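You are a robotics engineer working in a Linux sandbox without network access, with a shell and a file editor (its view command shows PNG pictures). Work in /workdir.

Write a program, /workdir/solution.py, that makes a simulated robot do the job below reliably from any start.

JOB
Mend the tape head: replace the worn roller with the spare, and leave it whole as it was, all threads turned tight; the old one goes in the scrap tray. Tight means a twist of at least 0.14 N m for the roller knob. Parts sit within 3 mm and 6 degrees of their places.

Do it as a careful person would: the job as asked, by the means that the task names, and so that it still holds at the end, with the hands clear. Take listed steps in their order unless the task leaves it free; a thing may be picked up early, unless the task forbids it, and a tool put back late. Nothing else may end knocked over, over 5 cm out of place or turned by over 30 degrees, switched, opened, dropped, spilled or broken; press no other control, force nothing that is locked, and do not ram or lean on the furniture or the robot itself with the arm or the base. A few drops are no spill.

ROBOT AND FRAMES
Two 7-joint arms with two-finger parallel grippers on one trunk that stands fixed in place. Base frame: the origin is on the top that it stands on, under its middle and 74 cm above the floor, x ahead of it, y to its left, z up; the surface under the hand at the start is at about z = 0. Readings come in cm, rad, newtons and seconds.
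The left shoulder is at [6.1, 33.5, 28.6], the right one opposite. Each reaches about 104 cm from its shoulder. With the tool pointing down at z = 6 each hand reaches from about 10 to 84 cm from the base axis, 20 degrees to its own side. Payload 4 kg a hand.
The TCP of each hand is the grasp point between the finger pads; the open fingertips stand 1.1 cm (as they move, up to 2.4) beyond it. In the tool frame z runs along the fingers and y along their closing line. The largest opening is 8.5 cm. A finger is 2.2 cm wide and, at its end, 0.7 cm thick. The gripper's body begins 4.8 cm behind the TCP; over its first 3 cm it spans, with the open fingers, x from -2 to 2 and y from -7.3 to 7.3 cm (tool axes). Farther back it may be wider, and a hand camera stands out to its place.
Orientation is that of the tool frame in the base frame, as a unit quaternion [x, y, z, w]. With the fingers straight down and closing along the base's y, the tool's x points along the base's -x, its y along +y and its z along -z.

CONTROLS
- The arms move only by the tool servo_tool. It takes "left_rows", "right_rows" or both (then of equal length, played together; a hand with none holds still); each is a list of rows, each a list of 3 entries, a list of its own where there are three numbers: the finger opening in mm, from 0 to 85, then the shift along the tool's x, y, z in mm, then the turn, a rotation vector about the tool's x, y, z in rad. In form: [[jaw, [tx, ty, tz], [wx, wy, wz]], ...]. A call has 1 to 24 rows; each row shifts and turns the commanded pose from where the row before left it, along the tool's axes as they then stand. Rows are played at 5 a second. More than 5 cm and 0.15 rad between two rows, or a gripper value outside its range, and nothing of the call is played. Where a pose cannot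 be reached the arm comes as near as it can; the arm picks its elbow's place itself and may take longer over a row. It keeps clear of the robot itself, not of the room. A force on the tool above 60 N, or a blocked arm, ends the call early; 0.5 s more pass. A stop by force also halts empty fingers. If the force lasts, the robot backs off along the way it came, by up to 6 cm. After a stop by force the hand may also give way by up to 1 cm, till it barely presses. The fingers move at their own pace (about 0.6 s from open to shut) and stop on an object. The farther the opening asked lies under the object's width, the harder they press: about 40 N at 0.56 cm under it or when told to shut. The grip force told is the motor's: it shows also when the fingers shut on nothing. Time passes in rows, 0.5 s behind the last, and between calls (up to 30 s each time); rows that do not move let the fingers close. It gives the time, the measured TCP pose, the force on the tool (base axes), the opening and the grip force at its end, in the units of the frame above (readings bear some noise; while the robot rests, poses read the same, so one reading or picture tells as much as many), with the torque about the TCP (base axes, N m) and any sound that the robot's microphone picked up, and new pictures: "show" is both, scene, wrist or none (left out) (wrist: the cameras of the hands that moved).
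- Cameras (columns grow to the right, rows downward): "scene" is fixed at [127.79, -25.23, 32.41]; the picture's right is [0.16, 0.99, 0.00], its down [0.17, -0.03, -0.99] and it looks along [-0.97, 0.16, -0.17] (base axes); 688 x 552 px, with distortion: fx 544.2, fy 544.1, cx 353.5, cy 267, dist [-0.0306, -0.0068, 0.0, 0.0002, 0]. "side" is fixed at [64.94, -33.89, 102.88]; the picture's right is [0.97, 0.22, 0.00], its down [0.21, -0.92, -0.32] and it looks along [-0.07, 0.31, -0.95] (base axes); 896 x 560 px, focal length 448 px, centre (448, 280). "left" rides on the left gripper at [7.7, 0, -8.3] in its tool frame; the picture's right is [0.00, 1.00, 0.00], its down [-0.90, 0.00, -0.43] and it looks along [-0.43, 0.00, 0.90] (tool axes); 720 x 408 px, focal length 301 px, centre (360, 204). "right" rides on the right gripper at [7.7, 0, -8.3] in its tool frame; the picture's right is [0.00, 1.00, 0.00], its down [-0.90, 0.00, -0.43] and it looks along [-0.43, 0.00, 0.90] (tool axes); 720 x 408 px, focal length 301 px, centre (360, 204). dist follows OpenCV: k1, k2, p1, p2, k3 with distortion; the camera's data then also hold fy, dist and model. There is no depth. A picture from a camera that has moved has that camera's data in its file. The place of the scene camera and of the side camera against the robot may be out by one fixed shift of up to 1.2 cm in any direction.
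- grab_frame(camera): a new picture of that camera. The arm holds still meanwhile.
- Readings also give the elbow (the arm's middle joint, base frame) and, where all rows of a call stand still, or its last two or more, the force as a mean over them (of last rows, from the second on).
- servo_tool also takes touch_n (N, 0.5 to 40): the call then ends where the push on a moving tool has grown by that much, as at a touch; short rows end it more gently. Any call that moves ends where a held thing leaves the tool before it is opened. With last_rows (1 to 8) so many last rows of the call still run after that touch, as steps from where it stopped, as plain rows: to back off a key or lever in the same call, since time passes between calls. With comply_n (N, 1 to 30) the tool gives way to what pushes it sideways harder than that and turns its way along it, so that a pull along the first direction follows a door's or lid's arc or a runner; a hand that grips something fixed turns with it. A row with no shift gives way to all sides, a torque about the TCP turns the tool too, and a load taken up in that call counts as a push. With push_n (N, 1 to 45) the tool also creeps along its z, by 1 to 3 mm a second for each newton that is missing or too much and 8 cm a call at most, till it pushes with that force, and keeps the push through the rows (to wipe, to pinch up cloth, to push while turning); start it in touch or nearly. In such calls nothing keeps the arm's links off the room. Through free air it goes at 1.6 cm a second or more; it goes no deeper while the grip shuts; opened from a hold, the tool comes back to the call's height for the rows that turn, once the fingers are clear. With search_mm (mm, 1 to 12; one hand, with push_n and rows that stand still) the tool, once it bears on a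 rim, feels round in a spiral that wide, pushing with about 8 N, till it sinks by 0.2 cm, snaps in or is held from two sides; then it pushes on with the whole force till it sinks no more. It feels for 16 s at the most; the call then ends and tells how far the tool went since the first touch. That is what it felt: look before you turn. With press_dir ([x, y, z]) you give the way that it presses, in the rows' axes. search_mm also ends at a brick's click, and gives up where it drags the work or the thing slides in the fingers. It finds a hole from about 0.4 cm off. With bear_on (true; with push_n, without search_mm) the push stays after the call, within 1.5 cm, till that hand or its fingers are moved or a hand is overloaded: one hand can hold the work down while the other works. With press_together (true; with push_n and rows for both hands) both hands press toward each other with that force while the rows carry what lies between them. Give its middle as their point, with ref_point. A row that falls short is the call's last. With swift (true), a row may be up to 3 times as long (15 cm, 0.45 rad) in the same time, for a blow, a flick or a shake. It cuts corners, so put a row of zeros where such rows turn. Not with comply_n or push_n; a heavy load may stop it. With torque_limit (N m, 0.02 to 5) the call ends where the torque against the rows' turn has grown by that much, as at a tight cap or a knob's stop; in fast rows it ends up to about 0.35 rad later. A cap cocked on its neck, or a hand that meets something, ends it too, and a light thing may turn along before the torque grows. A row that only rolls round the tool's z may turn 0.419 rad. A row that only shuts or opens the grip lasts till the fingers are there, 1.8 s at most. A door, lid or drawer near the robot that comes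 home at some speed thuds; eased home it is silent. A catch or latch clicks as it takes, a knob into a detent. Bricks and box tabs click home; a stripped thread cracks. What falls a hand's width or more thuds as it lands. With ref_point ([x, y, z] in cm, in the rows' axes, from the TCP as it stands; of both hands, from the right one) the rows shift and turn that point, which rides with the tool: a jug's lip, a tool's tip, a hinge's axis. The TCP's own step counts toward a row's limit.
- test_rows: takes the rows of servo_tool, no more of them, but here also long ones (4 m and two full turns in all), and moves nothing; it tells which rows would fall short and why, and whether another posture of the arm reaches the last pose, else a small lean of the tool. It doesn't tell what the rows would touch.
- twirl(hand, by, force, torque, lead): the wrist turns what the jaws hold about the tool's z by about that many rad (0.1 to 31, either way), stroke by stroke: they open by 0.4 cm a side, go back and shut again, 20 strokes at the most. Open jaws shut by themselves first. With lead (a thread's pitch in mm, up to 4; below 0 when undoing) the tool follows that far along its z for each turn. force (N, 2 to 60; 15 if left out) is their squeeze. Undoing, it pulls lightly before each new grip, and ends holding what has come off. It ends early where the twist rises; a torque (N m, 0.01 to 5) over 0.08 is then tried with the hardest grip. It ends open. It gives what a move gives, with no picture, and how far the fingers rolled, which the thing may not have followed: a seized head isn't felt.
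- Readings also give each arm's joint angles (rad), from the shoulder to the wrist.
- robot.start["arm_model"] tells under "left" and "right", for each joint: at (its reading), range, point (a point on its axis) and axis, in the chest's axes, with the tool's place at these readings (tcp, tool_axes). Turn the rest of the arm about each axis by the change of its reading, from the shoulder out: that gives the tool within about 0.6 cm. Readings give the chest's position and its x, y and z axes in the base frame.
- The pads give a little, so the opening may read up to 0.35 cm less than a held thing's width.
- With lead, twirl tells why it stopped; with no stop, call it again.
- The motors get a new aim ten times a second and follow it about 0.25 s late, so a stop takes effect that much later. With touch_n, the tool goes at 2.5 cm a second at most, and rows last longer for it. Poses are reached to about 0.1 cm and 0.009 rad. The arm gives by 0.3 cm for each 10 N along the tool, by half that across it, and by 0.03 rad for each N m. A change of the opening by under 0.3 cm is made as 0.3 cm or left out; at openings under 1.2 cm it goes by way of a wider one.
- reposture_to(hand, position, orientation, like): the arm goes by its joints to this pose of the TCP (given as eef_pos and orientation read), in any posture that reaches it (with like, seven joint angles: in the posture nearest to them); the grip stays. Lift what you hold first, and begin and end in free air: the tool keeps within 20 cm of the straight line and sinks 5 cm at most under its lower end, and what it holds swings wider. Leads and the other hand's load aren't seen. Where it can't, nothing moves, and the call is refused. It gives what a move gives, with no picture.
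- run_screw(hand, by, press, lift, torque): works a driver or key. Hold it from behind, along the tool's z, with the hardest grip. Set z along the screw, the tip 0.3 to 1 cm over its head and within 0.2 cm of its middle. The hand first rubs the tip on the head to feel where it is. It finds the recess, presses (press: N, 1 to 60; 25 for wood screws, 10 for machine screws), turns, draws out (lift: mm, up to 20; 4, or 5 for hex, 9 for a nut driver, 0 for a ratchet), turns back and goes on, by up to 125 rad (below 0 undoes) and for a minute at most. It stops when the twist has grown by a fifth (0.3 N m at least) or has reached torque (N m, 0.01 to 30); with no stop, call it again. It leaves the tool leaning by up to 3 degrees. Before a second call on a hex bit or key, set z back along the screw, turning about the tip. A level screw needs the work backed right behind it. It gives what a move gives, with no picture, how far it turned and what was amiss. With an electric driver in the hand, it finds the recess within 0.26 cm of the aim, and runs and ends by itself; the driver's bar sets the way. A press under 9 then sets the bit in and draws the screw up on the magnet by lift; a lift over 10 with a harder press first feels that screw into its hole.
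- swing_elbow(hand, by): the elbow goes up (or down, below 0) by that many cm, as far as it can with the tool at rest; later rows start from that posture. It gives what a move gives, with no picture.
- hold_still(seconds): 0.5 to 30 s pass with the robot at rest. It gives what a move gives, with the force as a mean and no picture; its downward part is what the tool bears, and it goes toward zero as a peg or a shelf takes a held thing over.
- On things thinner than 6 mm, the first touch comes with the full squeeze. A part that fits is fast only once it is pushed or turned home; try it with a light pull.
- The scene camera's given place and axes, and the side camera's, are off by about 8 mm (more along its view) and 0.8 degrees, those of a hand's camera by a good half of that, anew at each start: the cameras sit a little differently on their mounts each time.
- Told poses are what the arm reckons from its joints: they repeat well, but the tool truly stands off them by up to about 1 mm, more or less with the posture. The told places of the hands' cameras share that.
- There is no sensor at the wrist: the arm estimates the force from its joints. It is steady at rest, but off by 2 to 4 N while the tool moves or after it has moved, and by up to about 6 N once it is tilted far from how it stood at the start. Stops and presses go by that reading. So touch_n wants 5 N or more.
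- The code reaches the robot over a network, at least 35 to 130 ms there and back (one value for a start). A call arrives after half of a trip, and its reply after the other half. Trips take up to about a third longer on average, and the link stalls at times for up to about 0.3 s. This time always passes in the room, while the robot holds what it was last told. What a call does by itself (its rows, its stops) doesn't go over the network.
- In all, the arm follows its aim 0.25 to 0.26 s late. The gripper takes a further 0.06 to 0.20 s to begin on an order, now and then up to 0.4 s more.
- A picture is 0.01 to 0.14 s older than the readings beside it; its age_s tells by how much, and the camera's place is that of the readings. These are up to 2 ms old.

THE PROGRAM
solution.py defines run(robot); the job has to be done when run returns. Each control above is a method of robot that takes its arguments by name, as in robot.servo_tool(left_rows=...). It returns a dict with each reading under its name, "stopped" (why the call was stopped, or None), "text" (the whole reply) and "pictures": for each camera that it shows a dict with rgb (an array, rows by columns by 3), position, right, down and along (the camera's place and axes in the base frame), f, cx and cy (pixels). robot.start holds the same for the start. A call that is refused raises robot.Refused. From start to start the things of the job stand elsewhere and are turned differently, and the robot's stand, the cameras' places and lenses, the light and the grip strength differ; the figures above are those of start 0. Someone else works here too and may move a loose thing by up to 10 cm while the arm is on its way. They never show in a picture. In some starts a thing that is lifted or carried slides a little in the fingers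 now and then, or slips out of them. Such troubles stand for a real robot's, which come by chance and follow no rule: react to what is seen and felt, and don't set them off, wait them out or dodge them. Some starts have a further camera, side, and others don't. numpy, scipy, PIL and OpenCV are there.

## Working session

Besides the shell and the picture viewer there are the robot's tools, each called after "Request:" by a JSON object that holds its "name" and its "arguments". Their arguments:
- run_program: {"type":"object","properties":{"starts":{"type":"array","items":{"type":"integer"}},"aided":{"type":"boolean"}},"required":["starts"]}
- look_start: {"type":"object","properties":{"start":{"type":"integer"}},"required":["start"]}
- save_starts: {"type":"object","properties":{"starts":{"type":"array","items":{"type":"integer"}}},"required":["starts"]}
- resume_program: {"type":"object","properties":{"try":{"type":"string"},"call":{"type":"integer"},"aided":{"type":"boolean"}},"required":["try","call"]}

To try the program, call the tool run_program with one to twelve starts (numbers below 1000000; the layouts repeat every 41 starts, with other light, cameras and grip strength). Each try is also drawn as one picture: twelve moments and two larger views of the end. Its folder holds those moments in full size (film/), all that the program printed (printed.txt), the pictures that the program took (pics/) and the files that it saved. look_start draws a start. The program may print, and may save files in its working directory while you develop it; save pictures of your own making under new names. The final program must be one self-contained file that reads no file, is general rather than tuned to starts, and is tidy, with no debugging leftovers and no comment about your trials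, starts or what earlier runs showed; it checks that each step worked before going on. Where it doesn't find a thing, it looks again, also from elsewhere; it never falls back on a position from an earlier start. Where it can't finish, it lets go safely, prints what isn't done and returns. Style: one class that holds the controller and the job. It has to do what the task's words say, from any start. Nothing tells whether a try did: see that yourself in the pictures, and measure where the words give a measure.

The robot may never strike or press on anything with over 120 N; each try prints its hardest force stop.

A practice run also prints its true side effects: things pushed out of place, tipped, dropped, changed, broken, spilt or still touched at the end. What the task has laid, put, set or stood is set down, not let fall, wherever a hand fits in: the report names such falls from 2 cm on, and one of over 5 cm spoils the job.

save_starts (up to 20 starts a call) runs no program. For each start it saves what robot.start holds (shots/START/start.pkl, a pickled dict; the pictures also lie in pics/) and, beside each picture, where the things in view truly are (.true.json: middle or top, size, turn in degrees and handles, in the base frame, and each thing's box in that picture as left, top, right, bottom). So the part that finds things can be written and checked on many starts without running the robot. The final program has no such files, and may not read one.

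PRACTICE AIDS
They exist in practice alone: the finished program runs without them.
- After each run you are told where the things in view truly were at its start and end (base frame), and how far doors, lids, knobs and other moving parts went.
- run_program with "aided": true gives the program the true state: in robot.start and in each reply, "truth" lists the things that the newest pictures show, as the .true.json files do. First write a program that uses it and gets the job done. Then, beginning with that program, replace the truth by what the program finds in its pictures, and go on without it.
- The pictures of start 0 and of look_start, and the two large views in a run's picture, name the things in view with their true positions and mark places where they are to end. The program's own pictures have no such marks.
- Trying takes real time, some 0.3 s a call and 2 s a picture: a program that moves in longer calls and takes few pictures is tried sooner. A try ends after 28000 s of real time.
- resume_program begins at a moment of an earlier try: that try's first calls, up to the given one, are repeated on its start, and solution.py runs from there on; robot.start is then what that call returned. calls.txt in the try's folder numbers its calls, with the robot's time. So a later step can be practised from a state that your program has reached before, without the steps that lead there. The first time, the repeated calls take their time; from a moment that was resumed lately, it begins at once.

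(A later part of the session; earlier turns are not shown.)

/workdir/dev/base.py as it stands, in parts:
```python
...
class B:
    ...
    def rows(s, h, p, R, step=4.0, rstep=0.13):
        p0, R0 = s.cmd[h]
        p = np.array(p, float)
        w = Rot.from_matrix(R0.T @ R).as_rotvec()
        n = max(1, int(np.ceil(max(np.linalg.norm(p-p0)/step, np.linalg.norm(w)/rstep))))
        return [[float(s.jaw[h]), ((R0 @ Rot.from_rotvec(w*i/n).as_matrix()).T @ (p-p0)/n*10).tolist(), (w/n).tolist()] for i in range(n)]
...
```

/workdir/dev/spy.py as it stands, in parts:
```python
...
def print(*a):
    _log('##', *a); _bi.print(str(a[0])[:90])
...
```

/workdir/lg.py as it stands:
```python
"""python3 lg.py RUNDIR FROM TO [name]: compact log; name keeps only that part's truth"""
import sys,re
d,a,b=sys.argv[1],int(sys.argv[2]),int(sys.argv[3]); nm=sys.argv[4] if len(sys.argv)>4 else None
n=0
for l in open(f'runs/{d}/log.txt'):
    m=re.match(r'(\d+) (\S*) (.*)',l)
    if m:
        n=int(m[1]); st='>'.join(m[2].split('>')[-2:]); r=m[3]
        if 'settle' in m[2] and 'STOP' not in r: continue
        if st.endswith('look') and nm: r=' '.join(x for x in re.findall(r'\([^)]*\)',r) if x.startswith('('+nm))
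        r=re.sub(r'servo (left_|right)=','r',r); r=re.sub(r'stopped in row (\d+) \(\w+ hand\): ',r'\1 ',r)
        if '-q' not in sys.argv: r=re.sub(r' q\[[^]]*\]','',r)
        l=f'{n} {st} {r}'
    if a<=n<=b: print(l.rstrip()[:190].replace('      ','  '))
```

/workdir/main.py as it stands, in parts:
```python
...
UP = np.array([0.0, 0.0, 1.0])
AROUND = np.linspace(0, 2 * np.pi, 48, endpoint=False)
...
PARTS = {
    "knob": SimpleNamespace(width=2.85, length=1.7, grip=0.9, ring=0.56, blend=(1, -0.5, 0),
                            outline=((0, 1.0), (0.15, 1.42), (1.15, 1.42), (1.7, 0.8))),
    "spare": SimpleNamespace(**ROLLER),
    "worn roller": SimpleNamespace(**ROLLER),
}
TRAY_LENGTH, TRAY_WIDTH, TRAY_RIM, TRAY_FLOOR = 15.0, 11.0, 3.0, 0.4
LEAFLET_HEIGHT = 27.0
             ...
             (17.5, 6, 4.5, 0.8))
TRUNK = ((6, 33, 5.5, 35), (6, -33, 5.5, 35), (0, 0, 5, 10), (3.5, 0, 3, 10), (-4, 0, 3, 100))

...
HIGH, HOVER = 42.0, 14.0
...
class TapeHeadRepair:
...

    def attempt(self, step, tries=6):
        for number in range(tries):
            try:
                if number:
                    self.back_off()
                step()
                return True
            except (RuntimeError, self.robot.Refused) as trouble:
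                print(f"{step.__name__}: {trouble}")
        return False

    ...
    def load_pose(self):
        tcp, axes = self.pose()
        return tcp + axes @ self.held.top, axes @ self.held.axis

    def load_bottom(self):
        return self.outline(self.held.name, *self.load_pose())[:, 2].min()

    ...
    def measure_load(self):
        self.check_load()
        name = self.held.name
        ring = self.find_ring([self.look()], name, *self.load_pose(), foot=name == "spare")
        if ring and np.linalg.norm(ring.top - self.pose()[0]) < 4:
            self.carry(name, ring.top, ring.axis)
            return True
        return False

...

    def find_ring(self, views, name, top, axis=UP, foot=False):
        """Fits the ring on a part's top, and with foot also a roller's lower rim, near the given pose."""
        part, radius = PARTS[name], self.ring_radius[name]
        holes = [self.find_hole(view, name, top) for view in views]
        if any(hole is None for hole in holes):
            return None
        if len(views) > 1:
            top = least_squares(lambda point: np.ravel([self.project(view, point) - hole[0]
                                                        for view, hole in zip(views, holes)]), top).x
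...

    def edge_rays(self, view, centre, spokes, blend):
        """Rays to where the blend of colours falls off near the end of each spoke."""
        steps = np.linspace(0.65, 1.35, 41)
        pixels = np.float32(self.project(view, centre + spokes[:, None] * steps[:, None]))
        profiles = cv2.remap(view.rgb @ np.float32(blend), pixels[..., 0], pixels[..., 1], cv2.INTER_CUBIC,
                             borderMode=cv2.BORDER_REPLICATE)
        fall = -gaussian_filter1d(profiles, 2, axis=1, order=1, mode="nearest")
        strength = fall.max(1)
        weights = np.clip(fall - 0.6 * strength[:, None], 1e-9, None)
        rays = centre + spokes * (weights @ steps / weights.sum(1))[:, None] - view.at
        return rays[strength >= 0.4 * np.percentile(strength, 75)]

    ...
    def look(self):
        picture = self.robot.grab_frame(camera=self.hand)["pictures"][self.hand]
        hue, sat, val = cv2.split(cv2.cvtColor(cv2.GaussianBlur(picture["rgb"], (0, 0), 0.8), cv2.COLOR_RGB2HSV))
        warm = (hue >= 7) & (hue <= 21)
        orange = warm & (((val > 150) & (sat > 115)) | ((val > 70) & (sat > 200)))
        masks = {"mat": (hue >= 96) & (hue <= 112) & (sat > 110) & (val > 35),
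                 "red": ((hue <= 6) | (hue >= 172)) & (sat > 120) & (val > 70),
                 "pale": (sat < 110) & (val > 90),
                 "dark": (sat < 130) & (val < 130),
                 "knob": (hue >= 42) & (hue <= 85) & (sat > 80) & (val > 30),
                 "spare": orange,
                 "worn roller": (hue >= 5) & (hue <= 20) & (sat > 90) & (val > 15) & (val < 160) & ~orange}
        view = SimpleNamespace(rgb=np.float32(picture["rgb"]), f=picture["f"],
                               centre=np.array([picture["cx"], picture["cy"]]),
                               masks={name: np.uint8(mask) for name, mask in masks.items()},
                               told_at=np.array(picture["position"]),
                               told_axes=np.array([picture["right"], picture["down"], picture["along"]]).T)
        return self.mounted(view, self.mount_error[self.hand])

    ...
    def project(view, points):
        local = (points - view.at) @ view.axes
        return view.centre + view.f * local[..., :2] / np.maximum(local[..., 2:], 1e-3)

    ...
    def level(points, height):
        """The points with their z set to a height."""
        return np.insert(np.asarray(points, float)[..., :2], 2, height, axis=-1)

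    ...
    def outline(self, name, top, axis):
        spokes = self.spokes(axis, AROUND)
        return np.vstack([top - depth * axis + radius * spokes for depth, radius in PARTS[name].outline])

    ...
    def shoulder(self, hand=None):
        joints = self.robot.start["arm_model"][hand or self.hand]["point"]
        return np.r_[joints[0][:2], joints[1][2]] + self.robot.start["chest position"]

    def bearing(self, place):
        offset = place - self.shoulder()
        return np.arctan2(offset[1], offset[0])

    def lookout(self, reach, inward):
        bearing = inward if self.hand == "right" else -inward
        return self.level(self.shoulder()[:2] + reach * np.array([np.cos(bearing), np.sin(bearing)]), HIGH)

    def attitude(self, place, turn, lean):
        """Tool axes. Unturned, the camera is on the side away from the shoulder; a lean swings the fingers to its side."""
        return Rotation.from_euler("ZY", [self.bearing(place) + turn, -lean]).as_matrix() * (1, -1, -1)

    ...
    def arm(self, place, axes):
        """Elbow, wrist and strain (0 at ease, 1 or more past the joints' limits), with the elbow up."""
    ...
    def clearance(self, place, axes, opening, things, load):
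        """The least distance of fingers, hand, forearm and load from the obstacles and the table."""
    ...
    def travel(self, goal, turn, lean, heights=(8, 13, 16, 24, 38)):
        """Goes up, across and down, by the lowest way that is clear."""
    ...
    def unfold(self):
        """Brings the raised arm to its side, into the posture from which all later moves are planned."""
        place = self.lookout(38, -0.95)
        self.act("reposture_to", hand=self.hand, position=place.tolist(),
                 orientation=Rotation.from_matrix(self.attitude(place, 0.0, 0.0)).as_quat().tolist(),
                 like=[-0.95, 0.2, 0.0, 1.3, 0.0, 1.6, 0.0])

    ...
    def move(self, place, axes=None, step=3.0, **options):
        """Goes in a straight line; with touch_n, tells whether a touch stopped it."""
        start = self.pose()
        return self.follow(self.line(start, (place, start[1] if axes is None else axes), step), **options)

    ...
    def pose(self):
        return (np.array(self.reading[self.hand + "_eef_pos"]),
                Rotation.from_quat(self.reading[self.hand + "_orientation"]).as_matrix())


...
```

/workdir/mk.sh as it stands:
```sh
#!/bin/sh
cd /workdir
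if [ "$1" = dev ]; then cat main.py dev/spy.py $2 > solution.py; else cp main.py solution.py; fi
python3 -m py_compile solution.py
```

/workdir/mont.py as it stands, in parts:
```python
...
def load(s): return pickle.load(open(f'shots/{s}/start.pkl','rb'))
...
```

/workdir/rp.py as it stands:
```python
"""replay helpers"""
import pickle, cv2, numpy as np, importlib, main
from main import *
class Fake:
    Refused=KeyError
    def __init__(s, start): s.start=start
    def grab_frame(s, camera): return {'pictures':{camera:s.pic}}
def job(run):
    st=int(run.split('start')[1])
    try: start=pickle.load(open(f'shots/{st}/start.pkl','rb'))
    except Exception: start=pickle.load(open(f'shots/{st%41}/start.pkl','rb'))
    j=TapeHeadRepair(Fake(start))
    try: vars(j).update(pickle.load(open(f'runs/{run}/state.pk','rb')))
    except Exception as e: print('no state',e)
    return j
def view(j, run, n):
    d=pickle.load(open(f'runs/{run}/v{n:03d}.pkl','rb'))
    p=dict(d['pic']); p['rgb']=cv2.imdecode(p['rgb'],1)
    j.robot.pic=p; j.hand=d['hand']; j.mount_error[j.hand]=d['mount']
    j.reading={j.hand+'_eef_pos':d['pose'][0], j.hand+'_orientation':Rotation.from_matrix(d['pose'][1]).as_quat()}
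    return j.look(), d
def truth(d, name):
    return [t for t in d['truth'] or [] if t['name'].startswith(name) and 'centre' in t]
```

View /workdir/v/a.png

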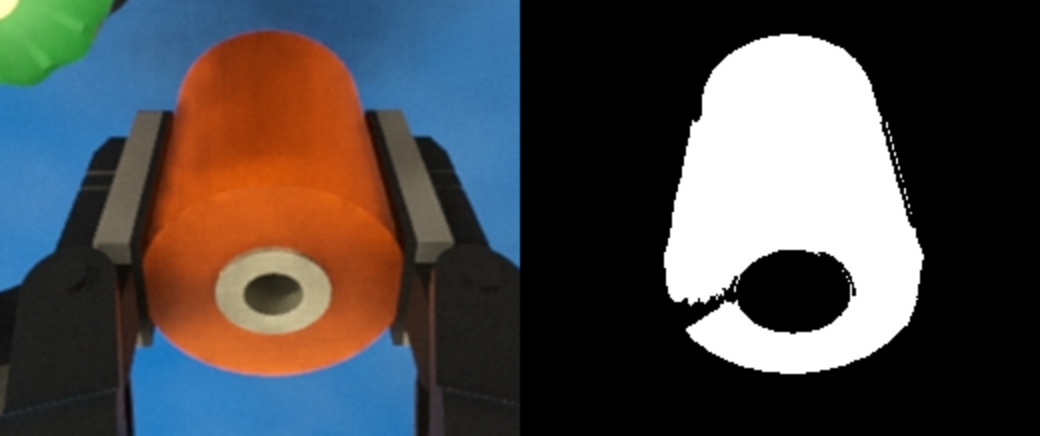

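```bash
cd /workdir && python3 lg.py 014_start19 78 104 spare -q | cut -c1-210; python3 lg.py 014_start13 140 160 roll | cut -c1-170
```

```text
78 put_down>travel r5 t344 p[23.02,26.08,9.43] F[-1.3,2.0,1.1] Tz-0.03 g3.94/35.1 q[-0.2,0.2,1.1,-0.4]
79 measure_load>look (spare,[7.7,-11.0,2.5],0,-47.0)
  find_ring {top: [23.17,26.25,11.17],axis: [-0.01,0.04,1.0],radius: 0.85}
80 lower_to>move r24 touch=5 t349 p[22.99,26.13,4.57] F[-0.9,1.5,1.9] Tz0.14 g3.94/35.9 q[-0.2,0.2,1.0,-0.4]
81 lower_to>move r12 touch=5 t351 p[23.04,26.06,3.91] F[-1.6,1.3,1.7] Tz0.02 g3.94/36.3 q[-0.2,0.2,1.0,-0.4] STOP 7 the force on the tool changed by as muc
82 measure_load>look (spare,[7.7,-11.0,2.5],0,-47.0)
  find_ring {top: [23.18,26.22,5.61],axis: [-0.01,0.03,1.0],radius: 0.85}
83 release>set_jaw r2 t353 p[23.04,26.06,3.91] F[-1.6,1.4,1.3] Tz0.02 g4.45/0.0 q[-0.2,0.2,1.0,-0.4]
84 release>set_jaw r2 t354 p[23.04,26.06,3.91] F[-1.6,1.4,1.2] Tz0.02 g5.66/0.1 q[-0.2,0.2,1.0,-0.4]
85 release>move r5 t356 p[22.97,26.07,9.94] F[-1.5,0.7,0.4] Tz-0.08 g5.66/0.0 q[-0.2,0.2,1.1,-0.4]
86 inspect>set_jaw r2 t357 p[22.99,26.07,9.93] F[-1.5,0.6,0.5] Tz-0.07 g8.5/0.0 q[-0.2,0.2,1.1,-0.4]
87 hover>travel r6 t359 p[19.35,27.28,13.97] F[1.2,1.4,0.6] Tz-0.01 g8.5/0.0 q[-0.3,0.3,1.2,-0.1]
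88 inspect>look (spare,[7.7,-11.0,2.5],0,-47.0)
89 hover>travel r5 t360 p[27.14,25.06,13.97] F[0.0,0.9,0.4] Tz0.05 g8.5/0.0 q[-0.3,0.2,1.2,-0.1]
90 inspect>look (spare,[7.7,-11.0,2.5],0,-47.0)
  find_ring {top: [23.11,26.07,5.44],axis: [0.0,0.06,1.0],radius: 0.88}
91 hover>travel r19 t364 p[7.3,1.19,14.1] F[1.1,1.7,1.5] Tz0.0 g8.5/0.1 q[-0.4,0.2,0.7,-0.2]
## fit_spare: the arm falls short
92 back_off hold_ secon=1.0 t366 p[7.29,1.24,14.07] F[1.3,1.6,1.5] Tz0.0 g8.5/0.2 q[-0.4,0.2,0.7,-0.2]
93 hover>travel r7 t367 p[7.29,1.24,14.07] F[1.3,1.4,1.5] Tz0.0 g8.5/0.1 q[-0.4,0.2,0.7,-0.2]
## fit_spare: the arm falls short
94 back_off hold_ secon=1.0 t368 p[7.29,1.24,14.07] F[1.2,1.4,1.5] Tz0.0 g8.5/0.1 q[-0.4,0.2,0.7,-0.2]
95 hover>travel r7 t370 p[7.29,1.24,14.07] F[1.2,1.5,1.4] Tz0.0 g8.5/0.0 q[-0.4,0.2,0.7,-0.2]
## fit_spare: the arm falls short
96 back_off hold_ secon=1.0 t371 p[7.29,1.24,14.07] F[1.2,1.6,1.4] Tz0.0 g8.5/0.1 q[-0.4,0.2,0.7,-0.2]
97 hover>travel r7 t372 p[7.3,1.24,14.07] F[1.3,1.5,1.4] Tz0.0 g8.5/0.0 q[-0.4,0.2,0.7,-0.2]
## fit_spare: the arm falls short
98 back_off hold_ secon=1.0 t374 p[7.3,1.24,14.07] F[1.2,1.5,1.4] Tz0.01 g8.5/0.1 q[-0.4,0.2,0.7,-0.2]
99 hover>travel r7 t375 p[7.3,1.24,14.07] F[1.2,1.6,1.5] Tz0.01 g8.5/0.1 q[-0.4,0.2,0.7,-0.2]
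## fit_spare: the arm falls short
100 back_off hold_ secon=1.0 t376 p[7.29,1.24,14.07] F[1.2,1.5,1.4] Tz0.0 g8.5/0.1 q[-0.4,0.2,0.7,-0.2]
101 hover>travel r7 t378 p[7.3,1.24,14.07] F[1.2,1.5,1.5] Tz0.0 g8.5/0.0 q[-0.4,0.2,0.7,-0.2]
## fit_spare: the arm falls short
## Not done: fit the spare; screw the knob tight.
102 withdraw>back_off hold_ secon=1.0 t379 p[7.3,1.24,14.07] F[1.1,1.6,1.4] Tz0.0 g8.5/0.0 q[-0.4,0.2,0.7,-0.2]
103 withdraw>travel r24 t385 p[46.61,-30.41,40.81] F[-0.7,1.8,-1.8] Tz-0.1 g8.5/0.1 q[0.1,-0.0,1.6,0.0]
104 withdraw>travel r2 t386 p[47.02,-32.89,41.99] F[0.1,2.1,-0.4] Tz-0.01 g8.5/0.0 q[0.2,-0.0,1.7,0.0]
axle [20.94, 8.37, 0.0] mount [-0.061, 0.021, 0.515, 0.0, 0.002, 0.0] {'knob': np.float64(0.5606700536728607), 'spare': 0.875, 'worn roller': np.float64(0.880254901460598)}
140 drift>look (roller,[61.0,15.9,0.9],0,29.0)
  find_ring {top: [60.87,16.03,1.64],axis: [-0.01,0.01,1.0],radius: 0.56}
  drift 0.04
141 pick>set_jaw r2 t439 p[60.93,16.01,2.55] F[-0.4,0.0,-0.1] Tz-0.02 g3.39/0.1
142 pick>set_jaw r2 t440 p[60.93,16.01,2.55] F[-0.5,0.0,-0.1] Tz-0.01 g2.8/17.6
143 pick>move r2 t441 p[60.93,16.01,3.11] F[0.1,-0.1,-0.8] Tz-0.18 g2.8/17.3
144 squeeze>set_jaw r2 t442 p[60.94,16.0,3.1] F[0.1,-0.2,-0.8] Tz-0.17 g2.8/37.9
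145 pick>move r3 t444 p[60.91,15.99,5.58] F[-0.2,-0.1,-1.0] Tz-0.25 g2.8/38.1
146 measure_load>look (roller,[60.9,16.0,3.9],1,28.0)
  find_ring {top: [60.8,16.07,4.67],axis: [-0.01,-0.02,1.0],radius: 0.56}
147 start_thread>travel r22 t449 p[68.43,9.04,12.97] F[-0.7,0.7,-0.4] Tz0.24 g2.8/37.2
148 measure_load>look (roller,[68.4,9.1,11.3],1,110.0)
  find_ring {top: [68.38,9.15,12.12],axis: [0.01,-0.01,1.0],radius: 0.56}
149 align>move r3 t450 p[68.47,9.12,10.63] F[0.4,0.7,0.6] Tz0.08 g2.8/37.1
150 measure_load>look (roller,[68.5,9.1,9.0],1,110.0)
  find_ring {top: [68.42,9.14,9.77],axis: [0.02,-0.01,1.0],radius: 0.56}
151 lower_to>move r7 touch=5 t452 p[68.45,8.98,10.01] F[-0.7,0.9,0.6] Tz0.04 g2.8/37.3 STOP 6 the force on the tool changed by as much
152 fit_knob>start_thread r15 push_=4 t457 p[68.5,9.1,9.94] F[-1.5,0.9,4.6] Tz0.08 g2.8/37.0
153 start_thread>move r6 touch=7 t459 p[68.5,9.1,9.94] F[2.3,0.0,-5.8] Tz0.05 g2.8/36.8
## fit_knob: the thread has not caught
154 back_off hold_ secon=1.0 t461 p[68.51,9.1,9.94] F[1.6,-1.1,-6.0] Tz0.19 g2.8/37.3
155 back_off>move r9 touch=15 t462 p[68.51,9.1,9.94] F[0.2,-0.1,-1.0] Tz0.11 g2.8/36.9 STOP 6 the force on the tool changed by as much
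156 release>set_jaw r2 t463 p[68.51,9.1,9.95] F[-0.4,-0.2,0.3] Tz0.04 g3.28/0.0
157 release>set_jaw r2 t465 p[68.51,9.1,9.94] F[-0.2,-0.3,0.3] Tz0.04 g4.48/0.2
158 release>move r5 t466 p[68.44,9.09,15.98] F[0.0,-0.5,-0.1] Tz-0.04 g4.48/0.0
159 inspect>set_jaw r2 t468 p[68.45,9.07,16.0] F[-0.1,-0.5,0.3] Tz-0.06 g8.48/0.0
160 hover>travel r16 t471 p[70.0,12.88,14.03] F[0.9,0.0,-0.5] Tz-0.19 g8.48/0.1
```

```bash
cd /workdir && cat > dev/e1.py <<'E'
def dev_run(j):
    import pickle
    j.hand = 'right'
    j.move(j.level(j.pose()[0], HIGH)); j.hand='left'; j.move(j.level(j.pose()[0], HIGH)); j.unfold(); j.hand='right'; j.unfold()
    j.travel(j.lookout(46, 0.6), 0.0, 0.0)
    res = []
    sh = j.shoulder()
    def test(place, turn, lean):
        b = j.bearing(place)
        vias = [j.level(sh[:2] + 46*np.array([np.cos(x), np.sin(x)]), 20) for x in np.linspace(0.6, min(b, 0.95), 3)]
        r = np.linalg.norm((place-sh)[:2])
        vias += [j.level(sh[:2] + r*np.array([np.cos(x), np.sin(x)]), 20) for x in np.linspace(min(b, 0.95), b, 5)]
        poses = [(v, j.attitude(v, turn*min(1,k/3), lean*min(1,k/3))) for k, v in enumerate(vias)] + [(place, j.attitude(place, turn, lean))]
        tcp, axes = j.pose(); rows = []
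        for p, R in poses:
            rows.append([85.0, (10*(p-tcp) @ axes).tolist(), Rotation.from_matrix(axes.T @ R).as_rotvec().tolist()]); tcp, axes = p, R
        try: t = j.robot.r.test_rows(right_rows=rows)['text']
        except j.robot.Refused as e: t = 'REFUSED ' + str(e)
        res.append((place.tolist(), turn, lean, t))
    for z in (3.5, 14):
        for x in (4, 7, 10, 13, 16):
            for y in (-24, -20, -16, -12, -8, -4, 0, 4, 10):
                for turn, lean in ((0, 0), (0, -0.4), (-1.5, 0), (-1.5, -0.4), (1.5, 0)):
                    test(np.array([x, y, z], float), turn, lean)
    pickle.dump(res, open('res.pk', 'wb'))
E
./mk.sh dev dev/e1.py
```

```text
(no output)
```

Request:
{"name": "run_program", "arguments": {"starts": [19]}}

```text
start 19: the program ran to its end; ended at 46 s after 456 calls; force stops 0; side effects: none; picture: runs/015_start19/film.png
truly, at the start (base frame, cm): spare middle [7.7, -11.0, 2.5], turned -47.0 degrees; wiping roller middle [21.0, -8.5, 4.3], turned -90.0 degrees; roller knob middle [21.0, 8.5, 7.8], turned -90.0 degrees; roller knob middle [21.0, -8.5, 7.8], turned -90.0 degrees; worn roller middle [21.0, 8.5, 4.3], turned -90.0 degrees; scrap tray top [22.7, 26.4, 0.4], turned -92.0 degrees; tape head leaflet middle [50.6, -6.0, 13.3], turned -105.0 degrees; scrap tray middle [22.7, 26.4, 1.5], turned -92.0 degrees
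truly, at the end (base frame, cm): spare middle [7.7, -11.0, 2.5], turned -47.0 degrees; wiping roller middle [21.0, -8.5, 4.3], turned -90.0 degrees; roller knob middle [21.0, 8.5, 7.8], turned -90.0 degrees; roller knob middle [21.0, -8.5, 7.8], turned -90.0 degrees; worn roller middle [21.0, 8.5, 4.3], turned -90.0 degrees; scrap tray top [22.7, 26.4, 0.4], turned -92.0 degrees; tape head leaflet middle [50.6, -6.0, 13.3], turned -105.0 degrees
```

```bash
cd /workdir && cat > t2.py <<'E'
import pickle,re,collections
res=pickle.load(open('runs/015_start19/res.pk','rb'))
c=collections.Counter(re.sub(r'[\d.]+','#',r[3]) for r in res)
for k,v in c.most_common(6): print(v,k[:400])
print([r for r in res if 'short' in r[3]][5])
for z in (3.5,14):
  print('z',z,' cols y=-24..10; blocks (0,0) (0,-.4) (-1.5,0) (-1.5,-.4) (1.5,0)')
  for x in (4,7,10,13,16):
    print('%2d'%x,'  '.join(''.join('.' if 'every row' in r[3] else 'X' for r in res if r[0][0]==x and r[0][2]==z and (r[1],r[2])==tl) for tl in ((0, 0), (0, -0.4), (-1.5, 0), (-1.5, -0.4), (1.5, 0))))
E
python3 t2.py
```

```text
295 every row is in reach
46 right hand would fall short: row # (row #: joint # at its end (# is at the shoulder); short by # cm and # rad; no clear posture reaches the last pose from here; it does with the tool turned by [-#, -#, #] rad about the base axes)
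28 right hand would fall short: row # (row #: joint # at its end (# is at the shoulder); short by # cm and # rad; no clear posture reaches the last pose from here; it does with the tool turned by [-#, #, #] rad about the base axes)
20 right hand would fall short: row # (row #: the arm would meet the robot's body; short by # cm and # rad; no clear posture reaches the last pose from here)
18 right hand would fall short: row #, #, #, #, #, # (row #: the arm would meet the robot's body; short by # cm and # rad; no clear posture reaches the last pose from here)
7 right hand would fall short: row #, #, #, #, #, # (row #: the arm would meet the robot's body; short by # cm and # rad; no clear posture reaches the last pose from here; it does with the tool turned by [-#, -#, #] rad about the base axes)
([4.0, -20.0, 3.5], 0, 0, 'right hand would fall short: row 9 (row 9: joint 4 at its end (1 is at the shoulder); short by 14.0 cm and 0.0 rad; no clear posture reaches the last pose from here; it does with the tool turned by [-0.314, -0.419, 0.0] rad about the base axes)')
z 3.5  cols y=-24..10; blocks (0,0) (0,-.4) (-1.5,0) (-1.5,-.4) (1.5,0)
 4 XXXX.XXX.  X..XXXXX.  XXXXXXXX.  XXX.XXXX.  XXXXXXXXX
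 7 XXXX.XXX.  X....XXX.  XXXX.....  XXX......  XXXX.XXX.
10 XXXX.XX..  X....XX..  XXXX.....  XXX......  XXXX..X..
13 XXXX.....  .........  XXXX.....  XXX......  XXXX.....
16 XXX......  .........  XXX......  XX.......  XXX......
z 14  cols y=-24..10; blocks (0,0) (0,-.4) (-1.5,0) (-1.5,-.4) (1.5,0)
 4 XX....X..  .....XX..  XX....X..  XX.......  XX...XXX.
 7 XX....X..  ......X..  XX.......  XX.......  XX....X..
10 XX.......  .........  XX.......  X........  XX.......
13 XX.......  .........  XX.......  X........  XX.......
16 XX.......  .........  XX.......  .........  XX.......
```

```bash
cd /workdir && cat > t2.py <<'E'
from rp import *
import main
res=pickle.load(open('runs/015_start19/res.pk','rb'))
j=job('015_start19'); j.hand='right'
def show(T):
  T=np.array(T,float)
  for z in (3.5,14):
    for x in (4,7,10,13,16):
      out=[]
      for tl in ((0, 0), (0, -0.4), (-1.5, 0), (-1.5, -0.4), (1.5, 0)):
        s=''
        for r in res:
          if r[0][0]==x and r[0][2]==z and (r[1],r[2])==tl:
            p=np.array(r[0]); R=j.attitude(p,*tl); ok='every row' in r[3]
            st=j.arm(p,R)[2]; room=j.clearance(p,R,85,T,False); m=st<1 and room>0.3
            s+= '.' if ok and m else 'x' if not ok and not m else 'o' if ok else ('B' if 'body' in r[3] else 'J')
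        out.append(s)
      print('%2d'%x,'  '.join(out))
    print()
show(TRUNK)
show(((6, 33, 5.5, 35), (6, -33, 5.5, 35), (0, 0, 5, 10), (3.5, 0, 3, 10), (-2.5, 0, 4, 100)))
E
python3 t2.py; python3 - <<'E'
import pickle
res=pickle.load(open('/workdir/runs/015_start19/res.pk','rb'))
for r in res:
    if r[0][0]==7 and r[0][1] in(-12,-4) and r[0][2]==3.5: print(r[:3],r[3][:130])
E
```

```text
 4 xxxx.xxx.  x.oxxxxx.  xxxxxxxxo  xxxoxxxxo  xxxxxxxxx
 7 xxxx.xxx.  x..ooxxx.  xxxxoooo.  xxx.oo.o.  xxxxoxxxo
10 xxxx.xxo.  x...oxxo.  xxxx.....  xxx......  xxxx..B..
13 xxxx.oo..  o....oo..  xxxx.....  xxx......  xxxx.....
16 xxxo.....  .........  xxxo.....  xxo......  xxxo.....

 4 xxo..oxo.  ..oooxx..  xxo...x..  xx.......  xxo..xxx.
 7 xxo...x..  ......x..  xxo......  xx.......  xxo..oxo.
10 xxo......  .........  xxo......  xo.......  xxo......
13 xxo......  .........  xxo......  xo.......  xxo......
16 xx.......  .........  xx.......  o........  xx.......

 4 xxxxoxxxo  x.oxxxxxo  xxxxxxxxo  xxxoxxxxo  xxxxxxxxx
 7 xxxx.xxx.  x..ooxxx.  xxxxoooo.  xxx.oo.o.  xxxxoxxxo
10 xxxx.xxo.  x...oxxo.  xxxx.....  xxx......  xxxx.ox..
13 xxxx.oo..  o....oo..  xxxx.....  xxx......  xxxx.....
16 xxxo.....  .........  xxxo.....  xxo......  xxxo.....

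 4 xxo.ooxoo  ..oooxxoo  xxo.ooxoo  xx...o...  xxo..xxxo
 7 xxo..oxo.  .....ox..  xxo......  xx.......  xxo..oxo.
10 xxo......  .........  xxo......  xo.......  xxo..oo..
13 xxo......  .........  xxo......  xo.......  xxo......
16 xx.......  .........  xx.......  o........  xx.......

([7.0, -12.0, 3.5], 0, 0) right hand would fall short: row 9 (row 9: joint 4 at its end (1 is at the shoulder); short by 4.2 cm and 0.0 rad; no clear postur
([7.0, -12.0, 3.5], 0, -0.4) every row is in reach
([7.0, -12.0, 3.5], -1.5, 0) right hand would fall short: row 9 (row 9: joint 4 at its end (1 is at the shoulder); short by 4.2 cm and 0.0 rad; no clear postur
([7.0, -12.0, 3.5], -1.5, -0.4) every row is in reach
([7.0, -12.0, 3.5], 1.5, 0) right hand would fall short: row 9 (row 9: joint 4 at its end (1 is at the shoulder); short by 4.2 cm and 0.0 rad; no clear postur
([7.0, -4.0, 3.5], 0, 0) right hand would fall short: row 9 (row 9: the arm would meet the robot's body; short by 3.0 cm and 0.0 rad; no clear posture reac
([7.0, -4.0, 3.5], 0, -0.4) right hand would fall short: row 9 (row 9: the arm would meet the robot's body; short by 10.3 cm and 0.0 rad; no clear posture rea
([7.0, -4.0, 3.5], -1.5, 0) every row is in reach
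([7.0, -4.0, 3.5], -1.5, -0.4) every row is in reach
([7.0, -4.0, 3.5], 1.5, 0) right hand would fall short: row 9 (row 9: the arm would meet the robot's body; short by 7.1 cm and 0.0 rad; another posture of th
```

View /workdir/runs/014_start19/film.png

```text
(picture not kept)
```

```bash
cd /workdir && cp main.py dev/main_v1.py && python3 - <<'E'
s=open('main.py').read()
def rep(a,b,n=1):
    global s
    assert s.count(a)==n,(s.count(a),a)
    s=s.replace(a,b)
def between(a,b,new):
    global s
    i=s.index(a); k=s.index(b,i)
    s=s[:i]+new+s[k:]
rep("(-4, 0, 3, 100))","(-2.5, 0, 4, 100))")
rep("def attempt(self, step, tries=6):","def attempt(self, step, tries=12):")
# ring finder
between("    def find_ring(self","    def edge_rays(",'''    def find_ring(self, views, name, top, axis=UP):
        """Fits the ring on a part's top near the given pose; of a held spare also the lower rim."""
        part, radius = PARTS[name], self.ring_radius[name]
        holes = [self.find_hole(view, name, top, axis) for view in views]
        if any(hole is None for hole in holes):
            return None

        def offsets(point):
            errors = [self.project(view, point) - hole for view, hole in zip(views, holes)]
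            return np.r_[np.ravel(errors), 0.3 * (point - top)]

        def unpack(x):
            tilt = Rotation.from_rotvec(x[3:5] @ self.spokes(axis, np.array([0, np.pi / 2])))
            return x[:3], tilt.apply(axis), x[5]

        def misfit(x, edges):
            centre, normal, size = unpack(x)
            errors = [[(size - radius) / 2]]
            for view, depth, rim, rays in edges:
                middle = centre - depth * normal - view.at
                hits = rays * (middle @ normal / (rays @ normal))[:, None]
                errors.append(np.linalg.norm(hits - middle, axis=1) * (1 if rim else radius / size) - (rim or radius))
            return np.concatenate(errors)

        x = np.r_[least_squares(offsets, top).x, 0, 0, radius]
        for stage in range(5):
            centre, normal, size = unpack(x)
            spokes = self.spokes(normal, AROUND)
            edges = [(view, 0, None, self.edge_rays(view, centre, size * spokes, part.blend)) for view in views]
            outward = spokes @ (views[0].at - centre)
            if name == "spare" and self.held and stage >= 3 and outward.max() > part.width:
                rim = spokes[np.argsort(outward)[-15:]] * part.width / 2
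                rays = self.edge_rays(views[0], centre - part.length * normal, rim, ORANGE_BLEND)
                edges.append((views[0], part.length, part.width / 2, rays))
            fit = least_squares(misfit, x, args=(edges,), loss="cauchy", f_scale=0.02)
            x = fit.x
        centre, normal, size = unpack(x)
        if np.median(np.abs(fit.fun)) > 0.03 or abs(size / part.ring - 1) > 0.12 or len(fit.fun) < 20 * len(views):
            return None
        return SimpleNamespace(top=centre, axis=normal, radius=size)

    def find_hole(self, view, name, top, axis):
        """The pixel near top round which the part's colour leaves a hole of the ring's shape."""
        expected = self.project(view, top)
        rim = self.project(view, top + PARTS[name].ring * self.spokes(axis, AROUND)) - expected
        span = int(min(np.abs(rim).max(), 50)) * 2
        hole, face = (cv2.fillConvexPoly(np.zeros((2 * span + 1,) * 2, np.float32), np.int32(scale * rim + span + 0.5), 1)
                      for scale in (1.0, 1.7))
        kernel = (face - hole) / max((face - hole).sum(), 1) - hole / max(hole.sum(), 1)
        match = cv2.filter2D(np.float32(view.masks[name]), -1, kernel)
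        near = cv2.circle(np.zeros(match.shape, np.uint8), np.int32(expected).tolist(), 3 * span, 1, -1)
        _, best, _, pixel = cv2.minMaxLoc(match, near)
        return np.array(pixel, float) if best > 0.55 else None

''')
rep("TRAY_LENGTH, TRAY_WIDTH, TRAY_RIM","ORANGE_BLEND = (0.3, 1, -1.3)\nTRAY_LENGTH, TRAY_WIDTH, TRAY_RIM")
rep('*self.load_pose(), foot=name == "spare")','*self.load_pose())')
open('main.py','w').write(s)
E
cat > t3.py <<'E'
"""colour stats of rollers by truth"""
from rp import *
import glob,re,os
rng=np.random.default_rng(0); data={'spare':[],'worn':[]}
for run in sorted(os.listdir('runs')):
    if not run.startswith('014'): continue
    j=job(run)
    for f in sorted(glob.glob(f'runs/{run}/v*.pkl')):
        v,d=view(j,run,int(f[-7:-4]))
        if not re.search('inspect|measure_load|drift',d['stack']): continue
        hsv=cv2.cvtColor(cv2.GaussianBlur(np.uint8(v.rgb),(0,0),.8),cv2.COLOR_RGB2HSV)
        for nm in data:
            for t in truth(d,nm):
                if t['tilt']>3 or np.linalg.norm(np.array(t['centre'])-v.at)>30: continue
                px=j.project(v,(j.outline('spare',np.array(t['centre'])+2.5*UP,UP)-t['centre'])*.85+t['centre'])
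                m=cv2.fillConvexPoly(np.zeros(hsv.shape[:2],np.uint8),cv2.convexHull(np.int32(px)),1)>0
                p=hsv[m]; p=p[(p[:,0]>=4)&(p[:,0]<=23)&(p[:,1]>100)]
                if len(p)>300: data[nm].append(p[rng.choice(len(p),300)])
im=np.zeros((256,256,3))
for k,nm in enumerate(data):
    p=np.vstack(data[nm]).astype(int); print(nm,len(data[nm]),np.percentile(p,[.2,1,5,50,95,99,99.8],axis=0).T)
    np.add.at(im[:,:,k+1],(255-p[:,2],p[:,1]),1)
im=np.uint8(np.clip(np.log1p(im)*120,0,255))
for a in range(0,256,50): im[255-a,:]|=60; im[:,a]|=60
cv2.imwrite('v/a.png',cv2.resize(im,None,fx=2.5,fy=2.5,interpolation=0))
E
python3 t3.py
```

```text
spare 108 [[  7.   8.   9.  12.  16.  18.  22.]
 [102. 111. 160. 215. 237. 240. 244.]
 [ 44.  79. 124. 218. 255. 255. 255.]]
worn 60 [[  5.   7.   8.  13.  15.  19.  22.]
 [102. 109. 131. 166. 211. 221. 228.]
 [ 21.  28.  37.  82. 135. 146. 151.]]
```

View /workdir/v/a.png

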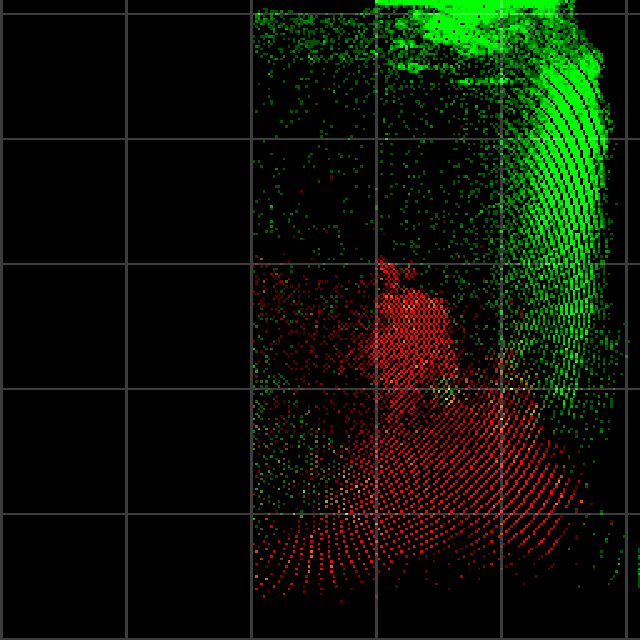

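```bash
cd /workdir && cat > ed.py <<'E'
class Ed:
    def __init__(s,f='main.py'): s.f=f; s.s=open(f).read()
    def rep(s,a,b,n=1):
        assert s.s.count(a)==n,(s.s.count(a),a)
        s.s=s.s.replace(a,b)
    def between(s,a,b,new):
        assert s.s.count(a)==1,(s.s.count(a),a)
        i=s.s.index(a); k=s.s.index(b,i)
        s.s=s.s[:i]+new+s.s[k:]
    def save(s): open(s.f,'w').write(s.s)
E
python3 - <<'E'
from ed import *
e=Ed()
e.rep('''        warm = (hue >= 7) & (hue <= 21)
        orange = warm & (((val > 150) & (sat > 115)) | ((val > 70) & (sat > 200)))
''','''        orange = (hue >= 7) & (hue <= 21) & (sat > 115) & ((val > 170) | (val + 1.4 * sat > 395))
''')
e.save()
E
cat > t4.py <<'E'
"""re-run find_ring on all in-hand frames vs truth"""
from rp import *
import glob,re,os,sys
rng=np.random.default_rng(0)
for run in sorted(os.listdir('runs')):
    if not run.startswith(sys.argv[1]): continue
    j=job(run); out=[]
    for f in sorted(glob.glob(f'runs/{run}/v*.pkl')):
        n=int(f[-7:-4]); d=pickle.load(open(f,'rb'))
        if 'measure_load' not in d['stack']: continue
        v,d=view(j,run,n); tcp,R=j.pose()
        c=[t for t in d['truth'] if 'centre' in t and np.linalg.norm(t['centre']-tcp)<3 and t['name'][:4] in('spar','worn','roll')]
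        if not c: continue
        t=min(c,key=lambda t:np.linalg.norm(t['centre']-tcp)); name={'spar':'spare','worn':'worn roller','roll':'knob'}[t['name'][:4]]
        if 8<t['tilt']<172: continue
        top=np.array(t['centre'])+UP*PARTS[name].length/2; j.held=True
        r=j.find_ring([v],name,top+rng.normal(0,.3,3)+[0,0,rng.uniform(0,1.2)],UP)
        out.append(f"{n}{name[0]}:"+('None(%.1f)'%np.arccos(-R[2,2]) if r is None else '%.2f,%.2f,%.0f/%d'%(np.linalg.norm((r.top-top)[:2]),(r.top-top)[2],np.degrees(np.arccos(r.axis[2])),t['tilt']%180)))
    print(run,' '.join(out))
E
python3 t4.py 014
```

```text
014_start0 58k:0.13,0.06,0/0 61k:0.10,0.03,0/0 80w:0.09,-0.01,2/0 83w:0.10,-0.01,2/0 112s:0.16,0.10,1/0 135s:0.22,0.04,1/0 188s:None(0.5) 191s:None(0.5) 194s:None(0.5) 196s:None(0.5) 199s:None(0.5)
014_start1 55k:0.16,-0.16,1/0 58k:0.25,-0.17,1/0 76w:0.17,-0.22,3/0 79w:0.20,-0.21,3/0 106s:0.08,-0.09,1/0 108s:0.14,-0.09,2/0 111s:0.17,-0.16,1/1 113s:0.13,-0.13,1/1 116s:0.27,0.12,3/0 143k:0.19,-0.17,1/0 145k:0.07,-0.18,1/1 147k:0.03,-0.15,1/1
014_start13 54k:0.16,-0.05,0/0 57k:0.19,-0.08,0/0 82w:0.11,-0.18,0/0 85w:0.13,-0.20,1/0 112s:0.13,0.07,1/0 114s:0.10,0.06,2/0 116s:0.11,0.06,0/2 119s:0.22,0.32,2/1 146k:0.10,-0.06,1/1 148k:0.06,-0.03,1/1 150k:0.09,-0.08,1/1
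014_start19 56k:0.26,-0.01,1/1 59k:0.28,-0.06,1/1 79w:0.26,0.03,2/1 82w:0.26,-0.01,2/1
014_start37 54k:0.23,-0.01,0/0 57k:0.21,-0.04,0/0 76w:0.21,-0.08,2/0 79w:0.27,-0.06,2/0 108s:0.24,0.12,2/0 110s:0.24,-0.05,1/0 112s:0.21,-0.03,1/0 114s:0.17,-0.03,0/1 116s:0.26,0.04,0/1 120s:0.17,0.16,2/1 147k:0.21,0.05,1/1 149k:0.17,-0.01,1/2 151k:0.17,-0.01,1/2 153k:0.17,-0.01,1/2
014_start5 55k:0.14,-0.00,1/0 58k:0.17,-0.05,1/0 77w:0.25,-0.06,0/1 80w:0.25,-0.07,0/1 107s:0.13,-0.07,1/0 109s:0.18,-0.12,0/0 112s:0.18,-0.11,0/0 132s:0.24,-0.06,1/0 209s:0.23,-0.03,0/0 237s:0.13,-0.07,1/179 240s:0.11,-0.09,1/179 260s:0.20,-0.09,0/0 262s:0.23,-0.10,1/179 264s:0.19,-0.01,1/179 267s:0.06,0.10,2/179 294k:0.17,-0.11,1/0 296k:0.19,-0.09,1/0 298k:0.15,-0.09,0/0 300k:0.16,-0.12,0/0
```

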